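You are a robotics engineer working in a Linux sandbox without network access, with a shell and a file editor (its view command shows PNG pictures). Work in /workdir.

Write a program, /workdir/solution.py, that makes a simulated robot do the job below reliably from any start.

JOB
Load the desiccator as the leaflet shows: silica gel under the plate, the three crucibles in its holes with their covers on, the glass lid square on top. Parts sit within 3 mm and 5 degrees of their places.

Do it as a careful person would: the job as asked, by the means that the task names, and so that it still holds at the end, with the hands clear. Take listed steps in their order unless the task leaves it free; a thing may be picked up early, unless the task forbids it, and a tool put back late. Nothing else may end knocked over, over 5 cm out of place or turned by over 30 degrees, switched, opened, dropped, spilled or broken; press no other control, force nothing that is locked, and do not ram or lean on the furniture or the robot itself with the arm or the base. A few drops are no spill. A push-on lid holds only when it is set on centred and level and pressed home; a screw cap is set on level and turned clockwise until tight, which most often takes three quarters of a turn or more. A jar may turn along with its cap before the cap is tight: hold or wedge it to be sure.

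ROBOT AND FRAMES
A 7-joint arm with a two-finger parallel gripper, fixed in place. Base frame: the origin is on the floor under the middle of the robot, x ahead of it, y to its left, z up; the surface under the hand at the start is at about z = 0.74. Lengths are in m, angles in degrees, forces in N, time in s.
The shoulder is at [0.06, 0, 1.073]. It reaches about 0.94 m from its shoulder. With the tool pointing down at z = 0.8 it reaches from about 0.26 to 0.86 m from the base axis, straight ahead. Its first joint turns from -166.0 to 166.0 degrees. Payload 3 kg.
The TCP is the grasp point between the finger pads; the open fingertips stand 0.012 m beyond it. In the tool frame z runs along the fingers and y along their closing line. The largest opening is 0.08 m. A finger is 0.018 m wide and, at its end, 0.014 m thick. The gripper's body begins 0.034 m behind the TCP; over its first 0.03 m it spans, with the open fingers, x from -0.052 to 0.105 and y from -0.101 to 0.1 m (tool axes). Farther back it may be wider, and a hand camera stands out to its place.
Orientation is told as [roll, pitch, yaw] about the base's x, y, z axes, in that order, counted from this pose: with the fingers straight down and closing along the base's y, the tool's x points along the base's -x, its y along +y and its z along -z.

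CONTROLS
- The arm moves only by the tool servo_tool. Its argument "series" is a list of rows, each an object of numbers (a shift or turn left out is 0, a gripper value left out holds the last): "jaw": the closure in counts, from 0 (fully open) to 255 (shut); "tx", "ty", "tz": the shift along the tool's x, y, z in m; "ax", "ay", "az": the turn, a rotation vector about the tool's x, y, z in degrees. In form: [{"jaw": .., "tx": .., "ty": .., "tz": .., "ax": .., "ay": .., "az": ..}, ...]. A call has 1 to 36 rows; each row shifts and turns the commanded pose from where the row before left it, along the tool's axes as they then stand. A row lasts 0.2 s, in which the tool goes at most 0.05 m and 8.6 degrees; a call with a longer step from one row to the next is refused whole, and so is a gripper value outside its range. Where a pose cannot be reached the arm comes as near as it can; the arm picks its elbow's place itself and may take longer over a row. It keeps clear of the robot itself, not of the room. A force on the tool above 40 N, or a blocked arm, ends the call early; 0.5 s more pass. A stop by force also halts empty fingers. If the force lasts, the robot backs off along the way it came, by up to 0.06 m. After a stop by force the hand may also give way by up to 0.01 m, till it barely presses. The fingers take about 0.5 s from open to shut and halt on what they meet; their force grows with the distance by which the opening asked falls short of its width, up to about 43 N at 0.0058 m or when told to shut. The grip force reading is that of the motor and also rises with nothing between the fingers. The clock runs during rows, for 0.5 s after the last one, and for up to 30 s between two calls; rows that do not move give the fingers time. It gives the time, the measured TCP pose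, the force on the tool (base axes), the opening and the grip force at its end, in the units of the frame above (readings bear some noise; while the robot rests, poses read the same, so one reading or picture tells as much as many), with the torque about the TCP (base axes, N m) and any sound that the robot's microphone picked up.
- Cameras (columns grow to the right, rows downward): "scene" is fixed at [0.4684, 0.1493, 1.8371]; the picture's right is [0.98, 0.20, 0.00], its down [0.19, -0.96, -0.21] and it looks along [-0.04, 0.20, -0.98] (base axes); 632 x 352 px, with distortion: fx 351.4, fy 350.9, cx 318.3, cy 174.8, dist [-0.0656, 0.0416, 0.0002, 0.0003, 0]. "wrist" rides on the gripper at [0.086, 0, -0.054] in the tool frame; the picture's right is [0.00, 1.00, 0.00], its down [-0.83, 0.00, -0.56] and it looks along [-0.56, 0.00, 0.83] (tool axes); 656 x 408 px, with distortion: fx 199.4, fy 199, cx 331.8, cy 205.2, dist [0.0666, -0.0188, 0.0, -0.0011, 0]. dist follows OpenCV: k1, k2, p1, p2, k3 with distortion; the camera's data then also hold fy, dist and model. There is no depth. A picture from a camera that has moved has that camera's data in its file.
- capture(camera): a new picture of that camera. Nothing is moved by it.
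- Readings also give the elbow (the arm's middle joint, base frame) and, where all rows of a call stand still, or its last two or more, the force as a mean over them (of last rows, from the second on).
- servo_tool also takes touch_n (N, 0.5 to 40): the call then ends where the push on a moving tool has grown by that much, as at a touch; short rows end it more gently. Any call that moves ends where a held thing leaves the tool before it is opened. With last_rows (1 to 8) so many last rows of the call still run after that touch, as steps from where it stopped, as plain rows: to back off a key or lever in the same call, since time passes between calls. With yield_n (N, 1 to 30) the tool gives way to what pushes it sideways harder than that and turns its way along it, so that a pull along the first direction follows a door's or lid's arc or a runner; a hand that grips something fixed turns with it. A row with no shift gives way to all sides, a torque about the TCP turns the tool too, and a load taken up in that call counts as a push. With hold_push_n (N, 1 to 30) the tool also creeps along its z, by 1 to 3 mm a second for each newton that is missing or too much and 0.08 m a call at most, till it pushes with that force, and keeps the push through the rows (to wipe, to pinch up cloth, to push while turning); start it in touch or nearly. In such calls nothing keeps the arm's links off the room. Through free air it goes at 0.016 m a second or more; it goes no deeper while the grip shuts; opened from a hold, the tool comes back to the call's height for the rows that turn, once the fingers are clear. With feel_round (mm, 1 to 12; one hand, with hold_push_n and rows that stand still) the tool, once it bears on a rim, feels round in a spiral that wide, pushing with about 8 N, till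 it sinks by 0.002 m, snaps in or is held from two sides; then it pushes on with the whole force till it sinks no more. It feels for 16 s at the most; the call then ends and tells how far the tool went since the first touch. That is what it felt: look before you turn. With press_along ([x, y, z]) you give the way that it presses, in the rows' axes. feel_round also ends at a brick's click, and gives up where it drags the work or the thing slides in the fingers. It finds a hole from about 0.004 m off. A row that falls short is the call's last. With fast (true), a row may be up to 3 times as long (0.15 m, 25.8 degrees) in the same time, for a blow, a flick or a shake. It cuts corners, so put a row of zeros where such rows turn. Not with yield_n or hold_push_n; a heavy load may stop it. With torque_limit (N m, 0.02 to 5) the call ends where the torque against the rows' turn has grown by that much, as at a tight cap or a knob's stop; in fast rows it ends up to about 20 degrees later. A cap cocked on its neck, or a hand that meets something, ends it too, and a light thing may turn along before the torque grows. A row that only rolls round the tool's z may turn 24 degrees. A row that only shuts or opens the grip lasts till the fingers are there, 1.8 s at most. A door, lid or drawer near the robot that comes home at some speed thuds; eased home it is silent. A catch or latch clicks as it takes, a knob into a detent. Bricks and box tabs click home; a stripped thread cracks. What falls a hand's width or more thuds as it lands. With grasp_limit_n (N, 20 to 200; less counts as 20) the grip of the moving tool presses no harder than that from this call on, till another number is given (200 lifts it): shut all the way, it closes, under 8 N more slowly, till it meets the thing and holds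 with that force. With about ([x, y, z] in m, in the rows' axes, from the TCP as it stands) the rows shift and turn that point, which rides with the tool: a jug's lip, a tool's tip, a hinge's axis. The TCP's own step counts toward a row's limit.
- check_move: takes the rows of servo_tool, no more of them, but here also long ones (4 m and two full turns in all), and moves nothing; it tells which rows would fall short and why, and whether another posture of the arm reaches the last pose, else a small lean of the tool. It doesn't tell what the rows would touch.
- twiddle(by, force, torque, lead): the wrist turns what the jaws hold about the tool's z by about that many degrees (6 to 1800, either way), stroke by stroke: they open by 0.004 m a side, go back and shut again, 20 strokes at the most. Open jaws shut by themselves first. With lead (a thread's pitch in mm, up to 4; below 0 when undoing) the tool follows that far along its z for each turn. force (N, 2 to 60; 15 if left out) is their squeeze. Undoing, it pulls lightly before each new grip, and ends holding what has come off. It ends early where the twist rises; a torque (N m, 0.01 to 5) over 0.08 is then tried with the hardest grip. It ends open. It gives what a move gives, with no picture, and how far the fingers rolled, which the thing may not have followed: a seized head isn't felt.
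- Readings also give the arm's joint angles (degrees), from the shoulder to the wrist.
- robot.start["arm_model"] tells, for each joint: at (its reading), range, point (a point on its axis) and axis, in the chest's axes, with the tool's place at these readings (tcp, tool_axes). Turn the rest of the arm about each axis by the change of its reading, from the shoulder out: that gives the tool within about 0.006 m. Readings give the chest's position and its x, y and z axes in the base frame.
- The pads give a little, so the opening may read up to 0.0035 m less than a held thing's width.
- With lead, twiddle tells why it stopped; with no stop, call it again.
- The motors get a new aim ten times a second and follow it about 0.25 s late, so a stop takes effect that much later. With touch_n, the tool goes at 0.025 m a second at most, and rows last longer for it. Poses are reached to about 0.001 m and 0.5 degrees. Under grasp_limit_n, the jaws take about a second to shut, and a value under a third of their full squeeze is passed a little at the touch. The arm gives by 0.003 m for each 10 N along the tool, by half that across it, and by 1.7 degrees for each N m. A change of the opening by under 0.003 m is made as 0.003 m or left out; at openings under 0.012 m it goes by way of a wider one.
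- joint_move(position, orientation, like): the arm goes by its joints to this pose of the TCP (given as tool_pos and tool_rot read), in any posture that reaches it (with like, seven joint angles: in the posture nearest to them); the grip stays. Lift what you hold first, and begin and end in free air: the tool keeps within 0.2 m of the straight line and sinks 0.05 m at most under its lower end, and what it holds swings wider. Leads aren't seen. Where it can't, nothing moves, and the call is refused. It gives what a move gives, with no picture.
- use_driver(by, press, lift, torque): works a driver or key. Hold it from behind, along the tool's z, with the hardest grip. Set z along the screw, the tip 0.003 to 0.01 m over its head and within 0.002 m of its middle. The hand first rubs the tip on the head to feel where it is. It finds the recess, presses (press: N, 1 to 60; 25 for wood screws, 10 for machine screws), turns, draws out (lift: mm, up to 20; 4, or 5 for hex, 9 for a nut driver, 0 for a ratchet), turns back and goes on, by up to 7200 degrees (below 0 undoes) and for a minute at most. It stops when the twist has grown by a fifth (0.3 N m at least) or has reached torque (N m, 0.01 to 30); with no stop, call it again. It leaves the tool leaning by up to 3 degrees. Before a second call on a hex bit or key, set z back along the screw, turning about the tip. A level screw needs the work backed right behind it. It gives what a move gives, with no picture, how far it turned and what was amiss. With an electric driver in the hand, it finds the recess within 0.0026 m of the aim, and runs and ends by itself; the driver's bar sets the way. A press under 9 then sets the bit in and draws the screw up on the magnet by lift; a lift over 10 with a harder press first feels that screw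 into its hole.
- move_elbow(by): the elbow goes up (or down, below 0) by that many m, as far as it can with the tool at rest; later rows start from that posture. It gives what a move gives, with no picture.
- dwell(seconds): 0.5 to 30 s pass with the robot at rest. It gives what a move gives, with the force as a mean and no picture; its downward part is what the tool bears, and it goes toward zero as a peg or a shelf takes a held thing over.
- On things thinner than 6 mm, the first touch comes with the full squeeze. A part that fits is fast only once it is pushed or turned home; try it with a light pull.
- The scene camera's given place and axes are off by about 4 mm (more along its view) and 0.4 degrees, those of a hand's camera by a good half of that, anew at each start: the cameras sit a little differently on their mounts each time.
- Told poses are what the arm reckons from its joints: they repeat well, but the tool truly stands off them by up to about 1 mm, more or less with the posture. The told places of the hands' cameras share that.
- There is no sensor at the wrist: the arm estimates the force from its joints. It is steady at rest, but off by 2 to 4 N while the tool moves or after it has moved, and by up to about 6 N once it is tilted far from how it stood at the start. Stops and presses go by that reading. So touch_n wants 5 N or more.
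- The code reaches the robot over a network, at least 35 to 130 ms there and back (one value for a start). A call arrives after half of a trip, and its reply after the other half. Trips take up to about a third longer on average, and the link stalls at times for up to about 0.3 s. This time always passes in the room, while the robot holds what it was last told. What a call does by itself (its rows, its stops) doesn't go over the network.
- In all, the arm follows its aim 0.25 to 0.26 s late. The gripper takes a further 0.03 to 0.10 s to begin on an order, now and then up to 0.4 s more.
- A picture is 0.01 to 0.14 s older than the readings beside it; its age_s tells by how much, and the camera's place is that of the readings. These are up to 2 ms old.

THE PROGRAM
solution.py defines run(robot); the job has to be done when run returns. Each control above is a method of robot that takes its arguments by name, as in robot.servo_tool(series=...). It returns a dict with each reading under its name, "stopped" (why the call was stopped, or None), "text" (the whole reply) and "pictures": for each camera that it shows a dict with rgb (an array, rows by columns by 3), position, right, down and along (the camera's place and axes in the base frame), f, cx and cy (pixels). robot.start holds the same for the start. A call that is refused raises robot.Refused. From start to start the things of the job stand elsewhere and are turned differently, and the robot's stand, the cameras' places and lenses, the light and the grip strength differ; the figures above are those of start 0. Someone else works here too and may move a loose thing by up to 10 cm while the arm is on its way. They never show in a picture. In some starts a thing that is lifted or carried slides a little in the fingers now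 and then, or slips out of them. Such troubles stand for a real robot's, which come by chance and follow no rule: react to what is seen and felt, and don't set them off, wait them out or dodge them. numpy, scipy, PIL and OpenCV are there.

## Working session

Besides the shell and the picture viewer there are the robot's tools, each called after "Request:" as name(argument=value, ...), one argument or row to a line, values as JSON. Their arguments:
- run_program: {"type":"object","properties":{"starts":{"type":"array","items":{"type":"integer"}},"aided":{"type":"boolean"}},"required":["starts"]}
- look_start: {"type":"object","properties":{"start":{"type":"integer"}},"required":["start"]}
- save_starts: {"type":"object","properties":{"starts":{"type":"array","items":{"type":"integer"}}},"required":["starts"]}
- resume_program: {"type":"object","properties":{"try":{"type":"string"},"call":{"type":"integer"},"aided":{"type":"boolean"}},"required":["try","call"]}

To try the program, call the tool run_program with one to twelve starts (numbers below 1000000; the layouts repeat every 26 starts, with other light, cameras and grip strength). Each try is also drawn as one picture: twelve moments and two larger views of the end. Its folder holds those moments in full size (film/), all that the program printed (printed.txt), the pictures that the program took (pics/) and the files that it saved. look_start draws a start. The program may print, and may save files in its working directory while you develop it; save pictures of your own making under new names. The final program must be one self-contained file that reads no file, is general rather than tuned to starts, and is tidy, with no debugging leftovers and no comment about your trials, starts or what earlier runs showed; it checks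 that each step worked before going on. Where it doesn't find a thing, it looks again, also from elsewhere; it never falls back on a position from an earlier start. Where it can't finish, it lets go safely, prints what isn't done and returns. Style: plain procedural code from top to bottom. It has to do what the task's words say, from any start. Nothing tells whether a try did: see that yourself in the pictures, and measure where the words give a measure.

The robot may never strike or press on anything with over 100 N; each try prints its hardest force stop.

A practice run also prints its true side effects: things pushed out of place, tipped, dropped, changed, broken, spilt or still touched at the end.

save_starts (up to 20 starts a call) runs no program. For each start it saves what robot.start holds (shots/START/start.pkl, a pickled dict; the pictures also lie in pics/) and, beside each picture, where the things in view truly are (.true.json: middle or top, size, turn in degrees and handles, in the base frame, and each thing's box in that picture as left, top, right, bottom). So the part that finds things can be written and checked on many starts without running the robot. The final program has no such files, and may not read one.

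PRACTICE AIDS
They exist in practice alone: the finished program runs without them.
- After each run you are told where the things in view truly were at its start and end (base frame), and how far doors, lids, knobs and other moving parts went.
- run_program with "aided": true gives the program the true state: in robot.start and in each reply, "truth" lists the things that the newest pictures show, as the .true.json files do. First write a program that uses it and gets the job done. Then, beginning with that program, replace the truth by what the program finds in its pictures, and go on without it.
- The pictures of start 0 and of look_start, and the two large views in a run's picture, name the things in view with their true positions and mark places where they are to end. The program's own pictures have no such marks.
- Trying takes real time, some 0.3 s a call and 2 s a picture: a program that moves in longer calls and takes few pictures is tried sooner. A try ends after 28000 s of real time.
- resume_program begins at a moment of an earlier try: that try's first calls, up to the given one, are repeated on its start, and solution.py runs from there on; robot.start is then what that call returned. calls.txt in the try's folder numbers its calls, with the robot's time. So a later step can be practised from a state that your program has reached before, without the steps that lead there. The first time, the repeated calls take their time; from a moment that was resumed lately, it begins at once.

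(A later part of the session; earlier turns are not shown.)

```bash
cd /workdir; cat dev/c_vision.py dev/d_find.py
```

```text
# ---------------------------------------------------------------- the hand's camera

def camera_pose(view, error=None):
    """Place and axes of the camera for a view, corrected for the error of its mount."""
    error = state["mount_error"] if error is None else error
    return view["told_place"] + view["told_axes"] @ error[:3], view["told_axes"] @ turn(error[3:])


def project(view, points, error=None):
    eye, axes = camera_pose(view, error)
    local = (points - eye) @ axes
    depth = np.maximum(local[..., 2], 0.002)
    x, y = local[..., 0] / depth, local[..., 1] / depth
    k1, k2, p1, p2, k3 = view["dist"]
    r2 = np.minimum(x * x + y * y, 4.0)
    gain = 1 + r2 * (k1 + r2 * (k2 + r2 * k3))
    u = x * gain + 2 * p1 * x * y + p2 * (r2 + 2 * x * x)
    v = y * gain + p1 * (r2 + 2 * y * y) + 2 * p2 * x * y
    return np.stack([u, v], -1) * view["focal"] + view["centre"]


def sample(image, pixels):
    """Image values at a two-dimensional array of pixels; zero outside of the picture."""
    return cv2.remap(image, pixels.astype(np.float32), None, cv2.INTER_LINEAR)


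def make_view(picture, point, axes, opening):
    """A picture with its lens, its brightness and orange images, their edges, and what the hand hides."""
    told_axes = np.array([picture["right"], picture["down"], picture["along"]], float).T
    view = dict(told_place=np.array(picture["position"], float),
                told_axes=Rotation.from_matrix(told_axes).as_matrix(),
                focal=np.array([picture["f"], picture.get("fy", picture["f"])]),
                centre=np.array([picture["cx"], picture["cy"]]) - 0.5,
                dist=picture.get("dist", np.zeros(5)), point=point, axes=axes)
    rgb = picture["rgb"].astype(np.float32)
    rgb *= 140.0 / np.percentile(rgb, 70)
    view["rgb"] = rgb
    for name, mix, blur, faint in (("light", (0.75, 0.15, 0.1), 0.7, 1.2), ("orange", (1, 0, -1), 0.9, 3.0)):
        image = cv2.GaussianBlur(rgb @ np.float32(mix), (0, 0), blur)
        slope = np.dstack([cv2.Sobel(image, cv2.CV_32F, 1, 0), cv2.Sobel(image, cv2.CV_32F, 0, 1)]) / 8
        sharp = slope - cv2.GaussianBlur(slope, (0, 0), 4.0)
        slope *= np.clip((sharp * slope).sum(2) / ((slope ** 2).sum(2) + 1e-9), 0.0, 1.0)[..., None]
        steep = np.linalg.norm(slope, axis=2, keepdims=True)
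        floor = max(faint, 1.8 * float(np.median(steep)))
        view[name] = dict(image=image, edges=slope / np.sqrt(steep ** 2 + floor ** 2), floor=floor)
    free = np.zeros(rgb.shape[:2], np.uint8)
    free[4:-4, 4:-4] = 1
    half = opening / 2
    hidden = [box_points((-0.02, 0.022), (y, y + 0.05), (-0.05, -0.032)) for y in (-0.1, -0.05, 0.0, 0.05)]
    for side in (-1, 1):
        pad = box_points((-0.0095, 0.0095), (side * half, side * (half + 0.013)), (-0.008, 0.0125))
        root = box_points((-0.011, 0.011), (side * (half + 0.008), side * (half + 0.024)), (-0.034, -0.02))
        hidden += [pad, np.vstack([pad[pad[:, 2] < 0], root])]
    for solid in hidden:
        corners = np.clip(project(view, point + solid @ axes.T), -2000, 2000)
        cv2.fillConvexPoly(free, cv2.convexHull(np.round(corners).astype(np.int32)), 0)
    view["free"] = cv2.erode(free, np.ones((5, 5), np.uint8)).astype(np.float32)
    return view


def look():
    """Take a picture with the hand's camera. Its place also steadies the reading of the tool's pose."""
    picture = state["robot"].capture(camera="wrist")["pictures"]["wrist"]
    place = np.array(picture["position"], float)
    axes = np.array([picture["right"], picture["down"], picture["along"]], float).T
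    mounts = state["mounts"]
    mounts.append((axes.T @ (state["point"] - place), axes.T @ state["axes"]))
    state["point"] = place + axes @ np.median([m[0] for m in mounts], axis=0)
    state["axes"] = Rotation.from_matrix(axes @ np.median([m[1] for m in mounts], axis=0)).as_matrix()
    return make_view(picture, state["point"], state["axes"], state["width"])


# ---------------------------------------------------------------- outlines of the parts

def new_part(kind, foot, axes=None):
    return dict(kind=kind, foot=np.array(foot, float), axes=np.eye(3) if axes is None else axes)


def to_base(part, local):
    return part["foot"] + np.asarray(local) @ part["axes"].T


def footprint(part):
    return SOLIDS[part["kind"]][0][0]


def distance(part, other):
    """How far two parts' feet are apart, seen from above."""
    return np.linalg.norm((part["foot"] - other["foot"])[:2])


def angle_between(part, other):
    return np.degrees(np.arccos(np.clip(part["axes"][:, 2] @ other["axes"][:, 2], -1.0, 1.0)))


def levelled(part):
    return new_part(part["kind"], part["foot"], turn_onto(part["axes"][:, 2], UP) @ part["axes"])


def tilt_of(part):
    return np.degrees(np.arccos(np.clip(part["axes"][2, 2], -1.0, 1.0)))


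def is_lying(part):
    return tilt_of(part) > 45.0


def middle_of(part):
    return to_base(part, SOLIDS[part["kind"]][-1][2] / 2 * UP)


def hole_places():
    return np.array([HOLE_OFFSET * direction(120 * k) + PLATE_TOP * UP for k in range(3)])


def corners_of(kind):
    corners = np.array([row[:2] for row in PROFILES[kind]], float) / 1000
    return np.vstack([[0.0, corners[0, 1]], corners, [0.0, corners[-1, 1]]])


def hidden_by(part, points, eye):
    """Which points have some of a part between them and the eye."""
    start = (points - part["foot"]) @ part["axes"]
    ray = (eye - part["foot"]) @ part["axes"] - start
    ray /= np.linalg.norm(ray, axis=1, keepdims=True)
    climb = np.where(np.abs(ray[:, 2]) < 1e-6, 1e-6, ray[:, 2])
    corners = corners_of(part["kind"])
    hidden = np.zeros(len(points), bool)
    for (r0, z0), (r1, z1) in zip(corners, corners[1:]):
        if z1 - z0 < 0.001 or (part["kind"] in GLASS and max(r0, r1) > 0.02):
            continue
        ends = np.stack([z0 + 0.0002 - start[:, 2], z1 - 0.0002 - start[:, 2]]) / climb
        first, last = np.maximum(ends.min(0), 0.001), np.minimum(ends.max(0), 0.2)
        lengths = first + (last - first) * np.linspace(0, 1, 16)[:, None]
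        passed = start + lengths[..., None] * ray
        wall = r0 + (r1 - r0) * (passed[..., 2] - z0) / (z1 - z0)
        hidden |= (last > first) & (np.hypot(passed[..., 0], passed[..., 1]) < wall - 0.0003).any(0)
    return hidden


def behind_flange(bowl, points, eye):
    """Which points have the bowl's frosted flange between them and the eye."""
    share = (bowl["foot"][2] + BOWL_RIM - points[:, 2]) / np.maximum(eye[2] - points[:, 2], 1e-6)
    radius = np.linalg.norm((points + share[:, None] * (eye - points) - bowl["foot"]) * FLAT, axis=1)
    return (share > 0) & (share < 1) & (radius > BOWL_INSIDE - 0.001) & (radius < footprint(bowl) + 0.001)


def outline(view, part, others=(), spacing=2.5, with_holes=True):
    """The edge points of a part that a view should show: in the part's frame, in the picture,
    their outward normals there, and the sign of the brightness step along these."""
    kind = part["kind"]
    eye = camera_pose(view)[0]
    local_eye = (eye - part["foot"]) @ part["axes"]
    pitch = spacing * max(np.linalg.norm(local_eye), 0.05) / view["focal"][0]
    corners = corners_of(kind)
    pieces = []

    def circle(radius):
        angles = np.linspace(0, 2 * np.pi, int(np.clip(2 * np.pi * radius / pitch, 12, 150)), endpoint=False)
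        outward = np.stack([np.cos(angles), np.sin(angles), 0 * angles], -1)
        return outward, np.cross(UP, outward)

    def add(points, along, outward, sign, chosen, outer=False):
        if sign is not None:
            pieces.append(np.hstack([points, along, outward, np.tile([sign, outer], (len(points), 1))])[chosen])

    for k, (_, _, as_outline, as_crease, as_wall) in enumerate(PROFILES[kind], 1):
        (radius, height), before, after = corners[k], corners[k] - corners[k - 1], corners[k + 1] - corners[k]
        outward, along = circle(radius)
        points = radius * outward + height * UP
        faces = [((local_eye - points) * (dz * outward - dr * UP)).sum(1) > 0 for dr, dz in (before, after)]
        add(points, along, outward, as_outline, faces[0] != faces[1], outer=after[1] > 0 or before[1] > 0)
        add(points, along, outward, as_crease, faces[0] & faces[1])
        if as_wall is not None:
            edge_on = (radius + after[0] / after[1] * (local_eye[2] - height)) / np.hypot(*local_eye[:2])
            share = np.linspace(0.1, 0.9, int(np.clip(after[1] / pitch, 3, 20)))[:, None]
            for side in (-1, 1) if abs(edge_on) < 1 else ():
                angle = np.arctan2(local_eye[1], local_eye[0]) + side * np.arccos(edge_on)
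                outward = direction(np.degrees(angle)) + 0 * share
                along = after[0] * outward + after[1] * UP
                add(radius * outward + height * UP + share * along, along / np.linalg.norm(after),
                    outward, as_wall, share[:, 0] > 0)
    if kind == "plate" and with_holes:
        outward, along = circle(HOLE_RADIUS)
        for middle in hole_places():
            add(middle + HOLE_RADIUS * outward, along, outward, 1, outward @ (local_eye - middle) > 0)
    table = np.vstack(pieces)
    points = to_base(part, table[:, :3])
    pixels = project(view, points)
    along, outward = (project(view, points + 1e-4 * table[:, k:k + 3] @ part["axes"].T) - pixels for k in (3, 6))
    normals = along[:, ::-1] * [1, -1] / (np.linalg.norm(along, axis=1, keepdims=True) + 1e-12)
    normals *= np.where((normals * outward).sum(1) < 0, -1, 1)[:, None]
    shown = ~hidden_by(part, points, eye)
    for other in others:
        if other is not part and np.linalg.norm(other["foot"] - part["foot"]) < 0.25:
            shown &= ~hidden_by(other, points, eye)
            if other["kind"] == "bowl" and kind not in GLASS:
                shown &= ~behind_flange(other, points, eye)
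    signs = table[:, 9]
    if kind in PORCELAIN and part["foot"][2] > TABLE + 0.02:
        signs = signs * (table[:, 10] == 0)
    return table[shown, :3], pixels[shown], normals[shown], signs[shown]


def channel(view, part):
    return view["orange" if part["kind"] == "can" else "light"]


def agreement(view, part, pixels, normals, signs):
    """For rows of outline pixels: the sum of their agreement with the picture's edges (1 for a
    clear edge, 0 for chance), and how many of them are in sight."""
    free = sample(view["free"], pixels)
    edges = sample(channel(view, part)["edges"], pixels)
    across = edges[..., 0] * normals[:, 0] + edges[..., 1] * normals[:, 1]
    along = edges[..., 0] * normals[:, 1] - edges[..., 1] * normals[:, 0]
    score = np.where(signs == 0, across ** 2 - along ** 2, signs * across * np.abs(across))
    return (score * free).sum(1), free.sum(1)


def match(view, part, others=()):
    """How well a part's outline agrees with a view, from about 0 to 1."""
    _, pixels, normals, signs = outline(view, part, others)
    if len(pixels) < 8:
        return 0.0
    total, seen = agreement(view, part, pixels[None], normals, signs)
    return float(total[0] / max(seen[0], 0.4 * len(pixels), 20))


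def shifted_matches(views, part, shifts, others=(), with_holes=True):
    """The match of a part in several views for each of many small shifts of it."""
    total, weight = np.zeros(len(shifts)), np.zeros(len(shifts))
    for view in views:
        local, pixels, normals, signs = outline(view, part, others, with_holes=with_holes)
        every = slice(None, None, 1 + len(local) // 100)
        local, pixels, normals, signs = local[every], pixels[every], normals[every], signs[every]
        if len(local) < 8:
            continue
        points = to_base(part, local)
        slopes = np.stack([project(view, points + 0.001 * step) - pixels for step in np.eye(3)]) / 0.001
        moved = np.float32(pixels) + np.tensordot(np.float32(shifts), np.float32(slopes), 1)
        moved += np.float32(project(view, points[0] + shifts) - moved[:, 0])[:, None]
        score, seen = agreement(view, part, moved, np.float32(normals), np.float32(signs))
        total += score / len(local)
        weight += seen / len(local)
    return total / np.maximum(weight, 0.5 + 0.2 * (len(views) - 1))


def grid(reach, step, axes=((1, 0, 0), (0, 1, 0))):
    """Shifts that cover a square along two axes."""
    span = np.arange(-round(reach / step), round(reach / step) + 1) * step
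    return np.stack(np.meshgrid(span, span), -1).reshape(-1, 2) @ np.array(axes, float)


def edge_points(view, part, others, reach):
    """Where the picture's edges lie near a part's outline: (points of the part, pixels, normals, weights)."""
    local, pixels, normals, signs = outline(view, part, others)
    if not len(local):
        return local, pixels, normals, signs
    image = channel(view, part)
    steps = np.arange(-reach - 1, reach + 1.01, 0.5)
    lines = pixels[:, None] + steps[:, None] * normals[:, None]
    aside = (normals[:, ::-1] * [1, -1])[:, None]
    profile = np.mean([sample(image["image"], lines + k * aside) for k in (-1, 0, 1)], axis=0)
    slope = profile[:, 2:] - profile[:, :-2]
    slope = np.where(signs[:, None] == 0, np.abs(slope), signs[:, None] * slope)
    inner = slope[:, 1:-1]
    peaks = (inner >= slope[:, :-2]) & (inner >= slope[:, 2:])
    best = np.argmax(inner * peaks * np.exp(-(steps[2:-2] / reach) ** 2), axis=1) + 1
    rows = np.arange(len(local))
    before, peak, after = (slope[rows, best + k] for k in (-1, 0, 1))
    offset = steps[best + 1] + 0.25 * (before - after) / np.minimum(before - 2 * peak + after, -1e-6)
    good = peaks[rows, best - 1] & (peak > 0.8 * image["floor"]) & (sample(view["free"], pixels[None])[0] > 0.99)
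    weights = peak / np.hypot(peak, 2.5 * image["floor"])
    weights /= 0.3 * np.sqrt(max(good.sum(), 20) / 20)
    return local[good], (pixels + offset[:, None] * normals)[good], normals[good], weights[good]


def misfit(view, part, edges, error=None):
    """Distances of edge points from a part's outline, weighted, with large ones played down."""
    local, pixels, normals, weights = edges
    gaps = ((project(view, to_base(part, local), error) - pixels) * normals).sum(1)
    return weights * 0.4 * np.arcsinh(gaps / 0.4)


def changed(part, change):
    """The part shifted by change[:3] and turned by change[3:] about its foot (base axes)."""
    return new_part(part["kind"], part["foot"] + change[:3], turn(change[3:]) @ part["axes"])


def pose_gap(part, expected, spread, frame=np.eye(3), pivot=0.0):
    """How far a part's pose is from an expected one, in units of the spread (m and degrees along the
    frame's axes); the shift is that of the point on its axis at the pivot's height."""
    shift = to_base(part, pivot * UP) - to_base(expected, pivot * UP)
    angles = np.degrees(Rotation.from_matrix(part["axes"] @ expected["axes"].T).as_rotvec())
    return np.concatenate([shift @ frame, angles @ frame]) / spread


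def refine(views, part, others, prior):
    """Fit a part's pose to the edges near its outline; prior(part) gives the gaps to what is expected."""
    for reach in (3.0, 2.0, 1.5):
        edges = [edge_points(view, part, others, reach) for view in views]
        if sum(len(found[0]) for found in edges) < 8:
            break

        def gaps(change):
            trial = changed(part, change)
            return np.concatenate([misfit(view, trial, found) for view, found in zip(views, edges)] + [prior(trial)])

        fit = least_squares(gaps, np.zeros(6), x_scale=[0.001] * 3 + [0.02] * 3, method="lm", max_nfev=120)
        part = changed(part, fit.x)
    return part


def turn_to_holes(views, plate, others=()):
    """The plate turned about its axis so that its holes lie on those in the views."""
    trials = [changed(plate, np.array([0, 0, 0, *(plate["axes"][:, 2] * np.radians(angle))]))
              for angle in np.arange(-60, 60, 2.5)]
    return max(trials, key=lambda trial: sum(match(view, trial, others) for view in views))


def locate(views, part, others=(), reach=0.008, rise_spread=0.0005, tilt_spread=0.3):
    """Find a standing part near where it is expected. Returns it and its match."""
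    others = [other for other in others if other is not part]
    shifts = grid(reach, max(0.001, reach / 14))
    best = shifts[np.argmax(shifted_matches(views, part, shifts, others))]
    spread = np.array([0.02, 0.02, rise_spread, tilt_spread, tilt_spread, 10.0])
    found = refine(views, new_part(part["kind"], part["foot"] + best, part["axes"]), others,
                   lambda trial: pose_gap(trial, part, spread))
    return found, np.mean([match(view, found, others) for view in views])

# ---------------------------------------------------------------- finding the parts

def solve_mount(sightings, parts):
    """Fit the camera's mount error and the parts' poses to sightings (view, index of the part, pose
    in that view alone). Returns the parts and each sighting's typical misfit."""
    edges = [edge_points(view, seen, (), 2.0) for view, _, seen in sightings]
    mount_spread = np.array([0.0025] * 3 + [np.radians(0.3)] * 3)
    spreads = {"plate": np.array([0.05, 0.05, 0.002, 0.5, 0.5, 20.0]),
               "bowl": np.array([0.05, 0.05, 0.0002, 0.2, 0.2, 1.0])}

    def unpack(values):
        return [changed(part, values[6 * k + 6:6 * k + 12]) for k, part in enumerate(parts)]

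    def misfits(values):
        trials = unpack(values)
        return [misfit(view, trials[k], found, values[:6]) for (view, k, _), found in zip(sightings, edges)]

    def gaps(values):
        priors = [pose_gap(trial, part, spreads[part["kind"]]) for trial, part in zip(unpack(values), parts)]
        return np.concatenate(misfits(values) + priors + [values[:6] / mount_spread])

    start = np.concatenate([state["mount_error"], np.zeros(6 * len(parts))])
    fit = least_squares(gaps, start, x_scale=([0.001] * 3 + [0.005] * 3) * (1 + len(parts)))
    state["mount_error"] = fit.x[:6]
    return unpack(fit.x), [np.median(np.abs(m / found[3])) for m, found in zip(misfits(fit.x), edges)]


def overlaps(part, others):
    """Whether a part would be where one of the others is."""
    return any(np.linalg.norm((middle_of(part) - middle_of(other)) * FLAT) < footprint(part) + footprint(other) - 0.012
               for other in others)


def in_sight(view, points):
    eye, axes = camera_pose(view)
    ahead = (points - eye) @ axes[:, 2] > 0.5 * np.linalg.norm(points - eye, axis=1)
    return ahead & (sample(view["free"], project(view, points)[None])[0] > 0.5)


def search(views, kind, middle, reach, others, lying=False):
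    """Parts of a kind that may stand, or lie, on the table round a middle, the likeliest first."""
    side, dislike, headings = (0.1, 0.0, 12) if reach > 0.3 else (0.05, 1.0, 24)
    height = TABLE + (0.0 if kind == "bowl" else 0.75 * TRAY_FLOOR) + LYING_FOOT * lying
    stances = [turn(np.radians(LYING_TILT) * direction(360 * k / headings)) for k in range(headings)]
    tiles = middle * FLAT + height * UP + grid(reach, side)
    radius = np.linalg.norm((tiles - state["shoulder"])[:, :2], axis=1)
    shifts = grid(side / 2, 0.0025)
    count = int(round(np.sqrt(len(shifts))))
    found = []
    for tile in tiles[(radius > 0.3) & (radius < 1.02)]:
        showing = [view for view in views if in_sight(view, tile + grid(side / 2, side / 2)).any()]
        for axes in (stances if lying else [np.eye(3)]) if showing else ():
            scores = shifted_matches(showing, new_part(kind, tile, axes), shifts, with_holes=False).reshape(count, count)
            peaks = (scores >= cv2.dilate(scores, np.ones((9, 9)))) & (scores > 0.25)
            found += [(scores.flat[k], new_part(kind, tile + shifts[k], axes)) for k in np.flatnonzero(peaks)]
    chosen = []
    for _, part in sorted(found, key=lambda entry: dislike * np.linalg.norm(entry[1]["foot"] - middle) - entry[0]):
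        if len(chosen) < 3 and not overlaps(part, list(others) + chosen):
            chosen.append(part)
    return chosen


def sight(views, part, others, reach, rise_spread=0.003):
    """A part's pose near where it is expected, or None if the views do not show it there.
    A standing part's tilt counts only if it is marked and seen from the side."""
    if is_lying(part):
        found, score = locate(views, locate(views, part, others, reach, 0.003, 2.0)[0], others, 0.002, 0.003, 2.0)
        return found if score > SURE[part["kind"]] else None
    rays = [camera_pose(view)[0] - part["foot"] for view in views]
    from_side = any(ray[2] < 0.94 * np.linalg.norm(ray) for ray in rays)
    start = levelled(part) if from_side else part
    if part["kind"] == "bowl" and state["mount_error"].any():
        rise_spread = 0.0002
    if part["kind"] == "plate":
        start = turn_to_holes(views, locate(views, start, others, reach, rise_spread, 6.0)[0], others)
        start = levelled(start) if from_side else start
    found, score = locate(views, start, others, reach, rise_spread, 0.1)
    if from_side and part["kind"] != "bowl":
        tilted, tilted_score = locate(views, part if tilt_of(part) > 1.0 else start, others, reach, rise_spread, 6.0)
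        if tilt_of(tilted) > (2.5 if part["kind"] == "crucible" else 3.5) and tilted_score > score + 0.02:
            found, score = tilted, tilted_score
    return found if score > SURE[part["kind"]] else None


def mistaken(view, part):
    """Whether what looks like a crucible is more like a cover, or the other way round."""
    if part["kind"] not in PORCELAIN:
        return False
    rival = PORCELAIN[part["kind"] == PORCELAIN[0]]
    brim = to_base(part, SOLIDS[part["kind"]][0][2] * UP)
    ray = camera_pose(view)[0] - brim
    foot = brim + ray / ray[2] * (SOLIDS[rival][0][2] - SOLIDS[part["kind"]][0][2]) - SOLIDS[rival][0][2] * UP
    return locate([view], new_part(rival, foot), (), 0.012, 0.003, 0.1)[1] > match(view, part)


def spot_in(view, kind, place, others):
    """A part of a kind that a view shows on the table round a place, or None."""
    seen = []
    for lying in (False, True) if kind == "crucible" else (False,):
        for candidate in search([view], kind, place, 0.15, others, lying):
            found = sight([view], candidate, others, 0.004)
            if found is not None and not mistaken(view, found):
                seen.append((match(view, found, others), found))
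                break
        if seen and seen[0][0] > 0.75:
            break
    return max(seen, key=lambda entry: entry[0])[1] if seen else None


def held_pose(view, expected, others=()):
    """The pose of a part in the fingers, which may have slid or swung a little. Returns it and its match."""
    axes = view["axes"]
    pivot = float((view["point"] - expected["foot"]) @ expected["axes"][:, 2])
    shifts = grid(0.010, 0.001, (axes[:, 0], axes[:, 2]))
    costs = (np.linalg.norm(shifts, axis=1) / 0.010) ** 2 * 0.06
    trials = []
    for angle in np.arange(-20, 21, 4):
        swing = turn(axes[:, 1] * np.radians(angle))
        part = new_part(expected["kind"], view["point"] + swing @ (expected["foot"] - view["point"]),
                        swing @ expected["axes"])
        scores = shifted_matches([view], part, shifts, others) - costs - 0.06 * (angle / 20) ** 2
        trials.append((scores.max(), new_part(part["kind"], part["foot"] + shifts[np.argmax(scores)], part["axes"])))
    spread = np.array([0.003, 0.001, 0.003, 3.0, 8.0, 10.0])
    found = refine([view], max(trials, key=lambda trial: trial[0])[1], others,
                   lambda trial: pose_gap(trial, expected, spread, axes, pivot))
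    return found, match(view, found, others)
```

```bash
cd /workdir; cat dev/e_task.py
```

```text
# ---------------------------------------------------------------- keeping track of the parts

def others_than(*parts):
    return [other for other in state["parts"] if not any(other is part for part in parts)]


def parts_of(kind):
    return [part for part in state["parts"] if part["kind"] == kind]


def set_pose(part, found):
    part.update(foot=found["foot"], axes=found["axes"])


def contents():
    """The parts that are in or on the bowl."""
    bowl = state["bowl"]
    return [part for part in others_than(bowl, state["held"]) if distance(part, bowl) < BOWL_INSIDE]


def clear_height():
    """A height at which the empty hand passes over everything."""
    tops = [part["foot"][2] + SOLIDS[part["kind"]][-1][2] for part in others_than(state["held"])]
    return max([TABLE + BOWL_RIM] + tops) + 0.05


def look_from(point, swivel=0.0):
    axes = tool_axes(point, swivel)
    travel(np.asarray(point, float), axes, clear_height(), FULL_OPENING)
    return look()


def look_down_on(part, swivel=0.0):
    return look_from([*part["foot"][:2], clear_height()], swivel)


def survey(offset):
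    """Three pictures from high up, across the table that the fixed camera is aimed at."""
    camera = state["robot"].start["pictures"]["scene"]
    place, along = np.array(camera["position"], float), np.array(camera["along"], float)
    state["middle"] = place + along * (TABLE - place[2]) / along[2]
    aim = bearing(state["middle"]) + offset
    angles = sorted([aim - 30.0, aim, aim + 30.0], reverse=bearing(state["point"]) > aim)
    state["survey"] = [look_from(state["shoulder"] * FLAT + 0.55 * direction(angle) + 1.05 * UP) for angle in angles]


def seek(kind, place, others, swivel=0.0):
    """Look for a part round a place from a middling height. Returns it or None."""
    outward = direction(bearing(place))
    radius = np.clip((place - state["shoulder"]) @ outward - 0.03, 0.35, 0.76)
    point = state["shoulder"] * FLAT + radius * outward + max(TABLE + 0.19, clear_height()) * UP
    return spot_in(look_from(point, swivel), kind, place, others)


def find(kind, others, near=None):
    """Find a part that is none of the others: round a place first, then anywhere on the table."""
    for swivel in (0.0, 70.0, -70.0) if near is not None else ():
        found = seek(kind, near, others, swivel)
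        if found is not None:
            return found
    for offset, swivel in ((None, 0.0), (15.0, 50.0), (-15.0, -50.0), (45.0, 0.0), (-45.0, 0.0)):
        if offset is not None:
            survey(offset)
        for lying in (False, True) if kind == "crucible" and offset == 15.0 else (False,):
            for candidate in search(state["survey"], kind, state["middle"], 0.6, others, lying):
                found = seek(kind, candidate["foot"], others, swivel)
                if found is not None:
                    return found
    return None


def find_again(part):
    """Find a part that is not where it was thought to be. Returns False if it is nowhere to be seen."""
    if part["kind"] == "bowl":
        found = find("bowl", others_than(part, *contents()), part["foot"])
        if found is not None:
            follow_bowl(found, look_down_on(found))
    else:
        found = find(part["kind"], others_than(part), part["foot"])
        if found is not None:
            set_pose(part, found)
    return found is not None


def follow_bowl(found, view):
    """Take a new pose of the bowl; if it has been moved, what is in it has gone along and may have turned."""
    bowl, inside = state["bowl"], contents()
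    shift = (found["foot"] - bowl["foot"]) * FLAT
    rest = others_than(bowl, *inside)

    def turned(part, angle):
        spin = turn(np.radians(angle) * UP)
        return new_part(part["kind"], found["foot"] + spin @ (part["foot"] + shift - found["foot"]), spin @ part["axes"])

    def fit(angle):
        trials = [turned(part, angle) for part in inside]
        return sum(match(view, trial, trials + rest) for trial in trials if trial["kind"] != "can")

    angle = max(np.arange(-60, 60, 2.0), key=fit) if np.linalg.norm(shift) > 0.004 else 0.0
    for part in inside:
        set_pose(part, turned(part, angle))
    bowl["foot"] = bowl["foot"] + shift


def track_bowl(view):
    """Bring the bowl and what is in it up to date. Returns False if the view does not show it."""
    bowl = state["bowl"]
    found = sight([view], bowl, others_than(bowl), 0.008)
    if found is None:
        found = spot_in(view, "bowl", bowl["foot"], others_than(bowl, state["held"], *contents()))
    if found is not None:
        follow_bowl(found, view)
    return found is not None


def calibrate():
    """Measure how the hand's camera sits on its mount, from pictures all round the plate and one of the bowl."""
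    parts = [state["plate"], state["bowl"]]
    parts[1]["foot"][2] = TABLE
    views = []
    for swivel, height, back in ((0, 0.17, 0.06), (-90, 0.12, -0.02), (0, 0.085, 0.0), (90, 0.12, 0.02),
                                 (180, 0.11, -0.03)):
        point = parts[0]["foot"] + height * UP
        views.append((look_from(point - back * direction(bearing(point) + swivel), swivel), 0))
    views.append((look_from(parts[1]["foot"] + 0.17 * UP), 1))
    fitted = parts
    for _ in range(2):
        located = [locate([view], fitted[k], (), 0.012, 0.004, 0.7) for view, k in views]
        if any(score < SURE[found["kind"]] for found, score in located):
            return False
        fitted, misfits = solve_mount([(*views[k], found) for k, (found, _) in enumerate(located)], parts)
    if max(misfits) > 0.4:
        state["mount_error"] = np.zeros(6)
        return False
    for part, found in zip(parts, fitted):
        set_pose(part, levelled(found))
    return True


def take_stock():
    """Find all the parts and calibrate the camera. Returns what is amiss, or None."""
    survey(0.0)
    for kind, count in COUNTS.items():
        for _ in range(count):
            found = find(kind, state["parts"])
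            if found is None:
                return f"a {kind} was not found"
            state["parts"].append(found)
            state[kind] = found
        if kind == "bowl":
            if not (calibrate() or any(find_again(state["plate"]) and find_again(found) and calibrate()
                                       for _ in range(2))):
                return "the camera could not be calibrated"
    return None


# ---------------------------------------------------------------- planning a move

def place_of(part, target):
    """The part as it is to stand at a target: (support, point in its frame), or (None, point on the table)."""
    support, point = target
    return new_part(part["kind"], point if support is None else to_base(support, point), levelled(part)["axes"])


def release_place(part, target, lean):
    """Where a part is let go. The hand is wider than the bowl, so the can is let go a little over its floor."""
    place = place_of(part, target)
    if part["kind"] == "can" and target[0] is not None:
        place["foot"][2] = TABLE + BOWL_RIM + 0.0025 + 0.00045 * abs(lean) - 0.034 - GRIPS["can"]["height"]
    return place


def release_lean(lean):
    """The lean of the hand as it sets down what it has taken with a given lean."""
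    return np.clip(lean, *STEEPEST_LEANS) if abs(lean) < LYING_TILT else lean - np.sign(lean) * LYING_TILT


def release_swivel(part, target, lean, blocked=()):
    return best_swivel(release_place(part, target, lean), release_lean(lean), GRIPS[part["kind"]]["release"],
                       others_than(part), blocked)


def plan_grip(part, target, blocked):
    """The (swivel, lean) of a grip with which a part can be taken and set at a target, or None."""
    plans = []
    for lean in RIGHTING_LEANS if is_lying(part) else LEANS:
        into_bowl = target[0] is not None and part["kind"] != "lid"
        if (into_bowl and abs(lean) > 10) or (plans and min(plans)[0] < abs(lean) / 3):
            break
        take = best_swivel(part, lean, GRIPS[part["kind"]]["opening"], others_than(part), blocked)
        give = take and release_swivel(part, target, lean)
        if give:
            plans.append((take[0] + give[0] + abs(lean) / 3, take[1], lean))
    return min(plans)[1:] if plans else None


def free_spots(part):
    """Bare, flat places among the parts and within easy reach, as targets, the best first."""
    others = others_than(part)
    feet = np.array([other["foot"] for other in state["parts"]])
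    hull = cv2.convexHull(np.float32(feet[:, :2]))
    room = footprint(part) + (0.022 if is_lying(part) else 0.012)
    disc = grid(room, 0.002)
    disc = disc[np.linalg.norm(disc, axis=1) < room]
    spots = []
    for point in feet.mean(0) * FLAT + TABLE * UP + grid(0.45, 0.015):
        spot = new_part(part["kind"], point)
        if (0.42 < np.linalg.norm((point - state["shoulder"])[:2]) < 0.77
                and cv2.pointPolygonTest(hull, tuple(map(float, point[:2])), True) > -0.04
                and min(distance(spot, other) - footprint(other) for other in others) > room + 0.008):
            edges = [sample(view["light"]["edges"], project(view, point + disc)[None])[0]
                     for view in state["survey"] if in_sight(view, point + disc).all()]
            if edges:
                roughness = np.percentile(np.mean([(found ** 2).sum(1) for found in edges], axis=0), 97)
                if roughness < 0.5:
                    spots.append((roughness + 0.3 * distance(spot, part), point))
    chosen = []
    for _, point in sorted(spots, key=lambda entry: entry[0]):
        if all(np.linalg.norm(point - other) > 0.025 for other in chosen):
            chosen.append(point)
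    return [(None, point) for point in chosen]


def plan_stopover(part, target, blocked):
    """For a part that needs a new grip on its way: a place to set it down and the grip to get it there."""
    for spot in free_spots(part)[:40]:
        plan = plan_grip(part, spot, blocked)
        before = dict(part)
        set_pose(part, place_of(part, spot))
        onward = plan and plan_grip(part, target, ())
        set_pose(part, before)
        if onward:
            return spot, plan
    return None, None


# ---------------------------------------------------------------- taking up and setting down

def note_hold(pose):
    """Keep the held part's pose in the tool frame."""
    state["hold"] = (state["axes"].T @ (pose["foot"] - state["point"]), state["axes"].T @ pose["axes"])


def holding():
    """Whether the part is still in the fingers; its pose is carried along with the hand."""
    part = state["held"]
    if part is None:
        return False
    offset, axes = state["hold"]
    part.update(foot=state["point"] + state["axes"] @ offset, axes=state["axes"] @ axes)
    if abs(state["width"] - GRIPS[part["kind"]]["width"]) > 0.004 or state["reply"]["grip_force"] < 5.0:
        state["held"] = None
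    return state["held"] is not None


def watch_hold(view):
    """Allow for a part having slid or swung in the fingers."""
    part = state["held"]
    found, score = held_pose(view, part)
    if score < 0.35:
        return
    middle = SOLIDS[part["kind"]][-1][2] * (1.0 if part["kind"] == "crucible" else 0.5) * UP
    shift = to_base(found, middle) - to_base(part, middle)
    swung = angle_between(found, part) > SWING_SEEN[part["kind"]]
    if np.linalg.norm(shift * FLAT) > 0.0035 or (swung and part["kind"] != "crucible"):
        set_pose(part, found)
    else:
        axes = found["axes"] if swung else part["axes"]
        part.update(foot=to_base(part, middle) - axes @ middle + shift * UP * (abs(shift[2]) > 0.002), axes=axes)
    note_hold(part)


def come_over(part, swivel, lean):
    """Bring the open hand over a part and look at it. Returns its pose, or None if it is not there."""
    point, axes = grip_pose(part, swivel, lean)
    travel(point + 0.05 * UP, axes, clear_height(), GRIPS[part["kind"]]["opening"])
    return sight([look()], part, others_than(part), 0.010)


def grasp(part, swivel, lean, blocked):
    """Go down round a part and shut the fingers on it. Returns False if it is not in the hand after that."""
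    grip, others = GRIPS[part["kind"]], others_than(part)
    point, axes = grip_pose(part, swivel, lean)
    if not move(point, axes, step=0.005, touch=7.0) and state["point"][2] > point[2] + 0.0015:
        blocked.append(swivel)
        return False
    found, score = locate([look()], part, others, 0.006, 0.0003, 0.3)
    if score < 0.4 or distance(found, part) > 0.003:
        return False
    closing = state["axes"][:, 1]
    middle = to_base(part, grip["height"] * UP)
    note_hold(new_part(part["kind"], part["foot"] + closing * ((state["point"] - middle) @ closing), part["axes"]))
    set_jaws(0.0, grip["force"])
    state["held"] = part
    return holding()


def pick_up(part, swivel, lean, blocked):
    """Take a part and lift it. Returns False if it is not in the hand after that."""
    if grasp(part, swivel, lean, blocked):
        move(within_reach(state["point"] + 0.015 * UP - 0.015 * state["axes"][:, 2], state["axes"]), step=0.015)
    return holding()


def set_upright(crucible, swivel, lean, blocked):
    """Right a crucible that leans in its hole, without lifting it."""
    pivot = to_base(crucible, CRUCIBLE_PIVOT * UP)
    if grasp(crucible, swivel, lean, blocked):
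        upright = new_part("crucible", pivot - CRUCIBLE_PIVOT * UP)
        point, axes = hand_pose_for(upright, swivel, lean)
        move(point + 0.0005 * UP, axes, step=0.001)
        move(point - 0.004 * UP, axes, step=0.003, touch=6.0)
        press_home(point)
        holding()
    state["held"] = None
    set_jaws(GRIPS["crucible"]["release"])


def hand_pose_for(place, swivel, lean):
    """The pose of the TCP at which the held part rests at a place: upright, or, where the hand cannot
    lean that far, on the edge of its foot."""
    offset, part_axes = state["hold"]
    axes = tool_axes(place["foot"], swivel, release_lean(lean))
    if release_lean(lean) == lean:
        axes = turn_onto(axes @ part_axes[:, 2], UP) @ axes
    edge = PROFILES[place["kind"]][0][0] / 1000 * np.linalg.norm(axes @ part_axes[:, 2] * FLAT)
    return place["foot"] + edge * UP - axes @ offset, axes


def track_support(view, support):
    """Bring the pose of what a part is to rest on up to date. Returns False if the bowl is not seen."""
    if not track_bowl(view):
        return False
    if support is not state["bowl"]:
        found, score = locate([view], support, others_than(support), 0.003, 0.0003, 0.1)
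        if score > SURE[support["kind"]] and distance(found, support) < 0.003:
            set_pose(support, found)
    return True


def press_home(aim):
    """Press the held part lightly into its seat; under that load the arm gives a little outwards."""
    move(aim * FLAT - 0.0007 * direction(bearing(aim)) + (state["point"][2] - 0.003) * UP, step=0.002)


def tip_in(place, point, axes):
    """Bring a crucible into its hole with its foot swung outwards and then right it, so that the foot
    comes down beside the can and not on it. Returns False if it does not go in."""
    outward = (place["foot"] - state["plate"]["foot"]) * FLAT
    pivot = to_base(place, CRUCIBLE_PIVOT * UP)
    for angle in (8.0, 6.0, 3.0):
        swing = turn(np.cross(outward / np.linalg.norm(outward), UP) * np.radians(angle))
        tipped = pivot + swing @ (point - pivot) + 0.001 * UP
        if reachable(tipped + 0.01 * UP, swing @ axes):
            break
    for goal, goal_axes in ((point + 0.009 * UP, axes), (tipped, swing @ axes)):
        move(goal, goal_axes, step=0.003, touch=6.0)
        if state["point"][2] > goal[2] + 0.004:
            return False
    move(point + 0.0005 * UP, axes, step=0.001)
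    return True


def lower(part, target, swivel, lean):
    """Lower the held part to its target. Returns False if something is not as expected on the way."""
    place = release_place(part, target, lean)
    point, axes = hand_pose_for(place, swivel, lean)
    near = max(point[2] + 0.02, TABLE + 0.10)
    if part["kind"] == "plate":
        near = max(near, point[2] - place["foot"][2] + TABLE + BOWL_RIM + 0.006)
    if not move([*point[:2], near], axes, step=0.005, touch=8.0):
        return False
    view = look()
    if not holding():
        return False
    if target[0] is not None:
        found, score = locate([view], state["bowl"], others_than(state["bowl"]), 0.006, 0.0002, 0.1)
        if score < 0.25 or distance(found, state["bowl"]) > 0.003:
            return False
    watch_hold(view)
    point, axes = hand_pose_for(place, swivel, lean)
    if place["foot"][2] > place_of(part, target)["foot"][2] + 0.005:
        point[2] = place["foot"][2] + GRIPS[part["kind"]]["height"]
        return move(point, axes, step=0.003, touch=6.0)
    if part["kind"] == "crucible" and target[0] is not None and not tip_in(place, point, axes):
        return False
    move(point - 0.003 * UP, axes, step=0.003, touch=6.0)
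    if state["point"][2] > point[2] + (0.005 if target[0] is not None else 0.007):
        return False
    if part["kind"] in PORCELAIN and target[0] is not None:
        press_home(point)
    return True


def put_down(part, target, lean):
    """Carry the held part to a target and let it go there. Returns False if it was lost or is still held."""
    blocked = []
    for _ in range(5):
        choice = release_swivel(part, target, lean, blocked)
        if choice is None:
            return False
        aimed = place_of(part, target)
        over = new_part(part["kind"], aimed["foot"] * FLAT + CARRY_HEIGHT * UP)
        point, axes = hand_pose_for(over, choice[1], lean)
        travel(point, axes, point[2])
        view = look()
        if not holding():
            return False
        watch_hold(view)
        if target[0] is not None and not track_support(view, target[0]):
            return False
        if distance(place_of(part, target), aimed) < 0.005 and lower(part, target, choice[1], lean) and holding():
            state["held"] = None
            set_jaws(GRIPS[part["kind"]]["release"])
            part["foot"][2] = min(part["foot"][2], max(aimed["foot"][2], TABLE + TRAY_FLOOR / 2))
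            return True
        if not holding():
            return False
        if distance(place_of(part, target), aimed) < 0.005:
            blocked.append(choice[1])
    return False


def let_go(part, source, lean):
    """Set a part that is still in the hand back on the table, and lift the open hand clear."""
    for spot in [source] + free_spots(part)[:3] if holding() else ():
        if holding() and put_down(part, spot, lean):
            break
    if holding():
        move(state["point"] * FLAT + (TABLE + GRIPS[part["kind"]]["height"] - 0.003) * UP, step=0.004, touch=6.0)
        holding()
    state["held"] = None
    set_jaws(max(state["width"], GRIPS[part["kind"]]["release"]))
    rise(clear_height(), step=0.015)


def is_seated(part, target):
    """Look whether a part sits at its target; in doubt, from a second side too."""
    rise(clear_height(), step=0.015)
    views = []
    for side in (0.0, 80.0):
        swivel = swivel_of(state["point"], state["axes"])
        at_hand = not side and np.linalg.norm((state["point"] - part["foot"])[:2]) < 0.02
        views.append(look() if at_hand else look_down_on(part, side if swivel < 40.0 else 0.0))
        if part["kind"] != "lid":
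            track_bowl(views[-1])
        place = place_of(part, target)
        found = sight(views, place, others_than(part), 0.008, 0.0007 if len(views) == 1 else 0.002)
        if found is not None:
            set_pose(part, found)
            gap = np.linalg.norm(middle_of(found) - middle_of(place))
            if gap < (0.0018, 0.0024)[len(views) - 1] and tilt_of(found) < 2.5:
                set_pose(part, locate(views, levelled(dict(found, foot=found["foot"] * FLAT + place["foot"] * UP)),
                                      others_than(part), 0.002, 0.0001, 0.1)[0])
                print(f"{part['kind']} seated, {1000 * gap:.1f} mm off")
                return True
    return False


def slide_can(can, target):
    """Slide the can towards its place on the bowl's floor, where the fingers cannot get round it: the
    open hand is rolled so that one fingertip presses on the can's top. Returns False if there is no room."""
    offset = (place_of(can, target)["foot"] - can["foot"]) * FLAT
    way = offset / np.linalg.norm(offset)
    stroke = way * min(np.linalg.norm(offset) + 0.0003, 0.015)
    top = to_base(can, SOLIDS["can"][0][2] * UP)
    hand = hand_points(FULL_OPENING)
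    choices = []
    for side in (-1, 1):
        swivel = swivel_of(top, np.column_stack([way, side * way, UP]))
        for roll in (12.0, 15.0, 18.0, 21.0) if SWIVEL_RANGE[0] <= swivel <= SWIVEL_RANGE[1] else ():
            axes = turn(np.cross(UP, way) * np.radians(roll)) @ tool_axes(top, swivel)
            for behind in np.arange(0.004, 0.0161, 0.002):
                point = top - behind * way - axes @ [0.0, side * (FULL_OPENING / 2 + 0.014), 0.012]
                gap = min(clearance(point + shift + hand @ axes.T, others_than(can)) for shift in (0 * way, stroke))
                if gap > 0.002 and reachable(point + 0.06 * UP, axes):
                    choices.append((min(gap, 0.006) - 2e-6 * abs(swivel) + 0.01 * behind, point, axes))
    if not choices:
        return False
    _, point, axes = max(choices, key=lambda choice: choice[0])
    travel(point + 0.06 * UP, axes, clear_height() + 0.02, FULL_OPENING)
    found, score = locate([look()], state["bowl"], others_than(state["bowl"]), 0.006, 0.0002, 0.1)
    if score > 0.25 and distance(found, state["bowl"]) < 0.003:
        move(point + 0.008 * UP, axes, step=0.005, touch=8.0)
        if state["point"][2] < point[2] + 0.010:
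            move(point - 0.006 * UP, axes, step=0.002, touch=8.0)
        if state["point"][2] < point[2] + 0.003:
            move(state["point"] + stroke, step=0.003)
            can["foot"] = can["foot"] + stroke
    rise(clear_height() + 0.02, step=0.015)
    return True


def retrieve(part):
    """Find a part after it was missed, slipped or did not seat. Returns False if it is nowhere to be seen."""
    bowl = state["bowl"]
    if distance(part, bowl) < BOWL_INSIDE:
        view = look_down_on(bowl)
        if not track_bowl(view) and not find_again(bowl):
            return False
        if part["kind"] == "can":
            set_pose(part, place_of(part, (bowl, BOWL_FLOOR * UP)))
        found = sight([view], part, others_than(part), 0.03)
        if found is not None:
            set_pose(part, found)
            return True
    return find_again(part)


def carry(part, target, blocked):
    """One go at taking a part to its target, or part of the way. Returns False if there is no way to."""
    stop, plan = target, plan_grip(part, target, blocked)
    if plan is None:
        stop, plan = plan_stopover(part, target, blocked)
    if plan is None:
        return False
    found = come_over(part, *plan)
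    if found is None:
        return True
    as_planned = distance(found, part) < 0.006 and angle_between(found, part) < 3.0
    set_pose(part, found)
    source = (None, part["foot"].copy())
    offset = part["foot"] - place_of(part, target)["foot"]
    if as_planned and part["kind"] == "crucible" and np.linalg.norm(offset) < 0.008:
        set_upright(part, *plan, blocked)
    elif as_planned and not (pick_up(part, *plan, blocked) and put_down(part, stop, plan[1])):
        still_held = holding()
        let_go(part, source, plan[1])
        return not still_held or find_again(state["bowl"])
    return True


def load(part, target):
    """Bring a part to its target, again if need be. Returns whether it sits there."""
    blocked = []
    for _ in range(10):
        if part["kind"] == "can" and distance(part, state["bowl"]) < BOWL_INSIDE:
            going = slide_can(part, target)
        else:
            going = carry(part, target, blocked)
        if not going:
            return False
        if distance(part, place_of(part, target)) < 0.004 and is_seated(part, target):
            return True
        if not retrieve(part):
            return False
        if distance(part, place_of(part, target)) < 0.0018 and is_seated(part, target):
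            return True
    return False


# ---------------------------------------------------------------- the job

def load_all():
    """Load the parts in the leaflet's order. Returns what is amiss, or None."""
    bowl, plate = state["bowl"], state["plate"]
    if not load(state["can"], (bowl, BOWL_FLOOR * UP)):
        return "the silica gel is not in its place"
    if not load(plate, (bowl, BOWL_LEDGE * UP)):
        return "the plate is not on its ledge"
    holes = sorted(hole_places(), key=lambda hole: -np.linalg.norm(to_base(plate, hole) - state["shoulder"]))
    crucibles = sorted(parts_of("crucible"), key=lambda part: -np.linalg.norm(part["foot"] - state["shoulder"]))
    for crucible, hole in zip(crucibles, holes):
        if not load(crucible, (plate, hole - CRUCIBLE_SINK * UP)):
            return "a crucible is not in its hole"
    seats = [(crucible, (SOLIDS["crucible"][0][2] - COVER_SINK) * UP) for crucible in crucibles]
    for cover, seat in zip(parts_of("cover"), seats):
        if not load(cover, seat):
            return "a cover is not on its crucible"
    for cover, seat in zip(parts_of("cover")[:-1], seats):
        if not is_seated(cover, seat) and not (retrieve(cover) and load(cover, seat)):
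            return "a cover is not on its crucible"
    if not load(state["lid"], (bowl, BOWL_RIM * UP)):
        return "the lid is not on the bowl"
    return None


def run(robot):
    shoulder = np.add(robot.start["chest position"], robot.start["arm_model"]["point"][1])
    state.update(robot=robot, shoulder=shoulder, mount_error=np.zeros(6), mounts=[], parts=[], held=None)
    take_reading(robot.start)
    amiss = take_stock() or load_all()
    rise(clear_height())
    park = state["shoulder"] * FLAT + 0.5 * direction(bearing(state["point"])) + 1.05 * UP
    move(park, tool_axes(park))
    print("The desiccator is loaded." if amiss is None else f"Not done: {amiss}, nor are the steps after that.")
```

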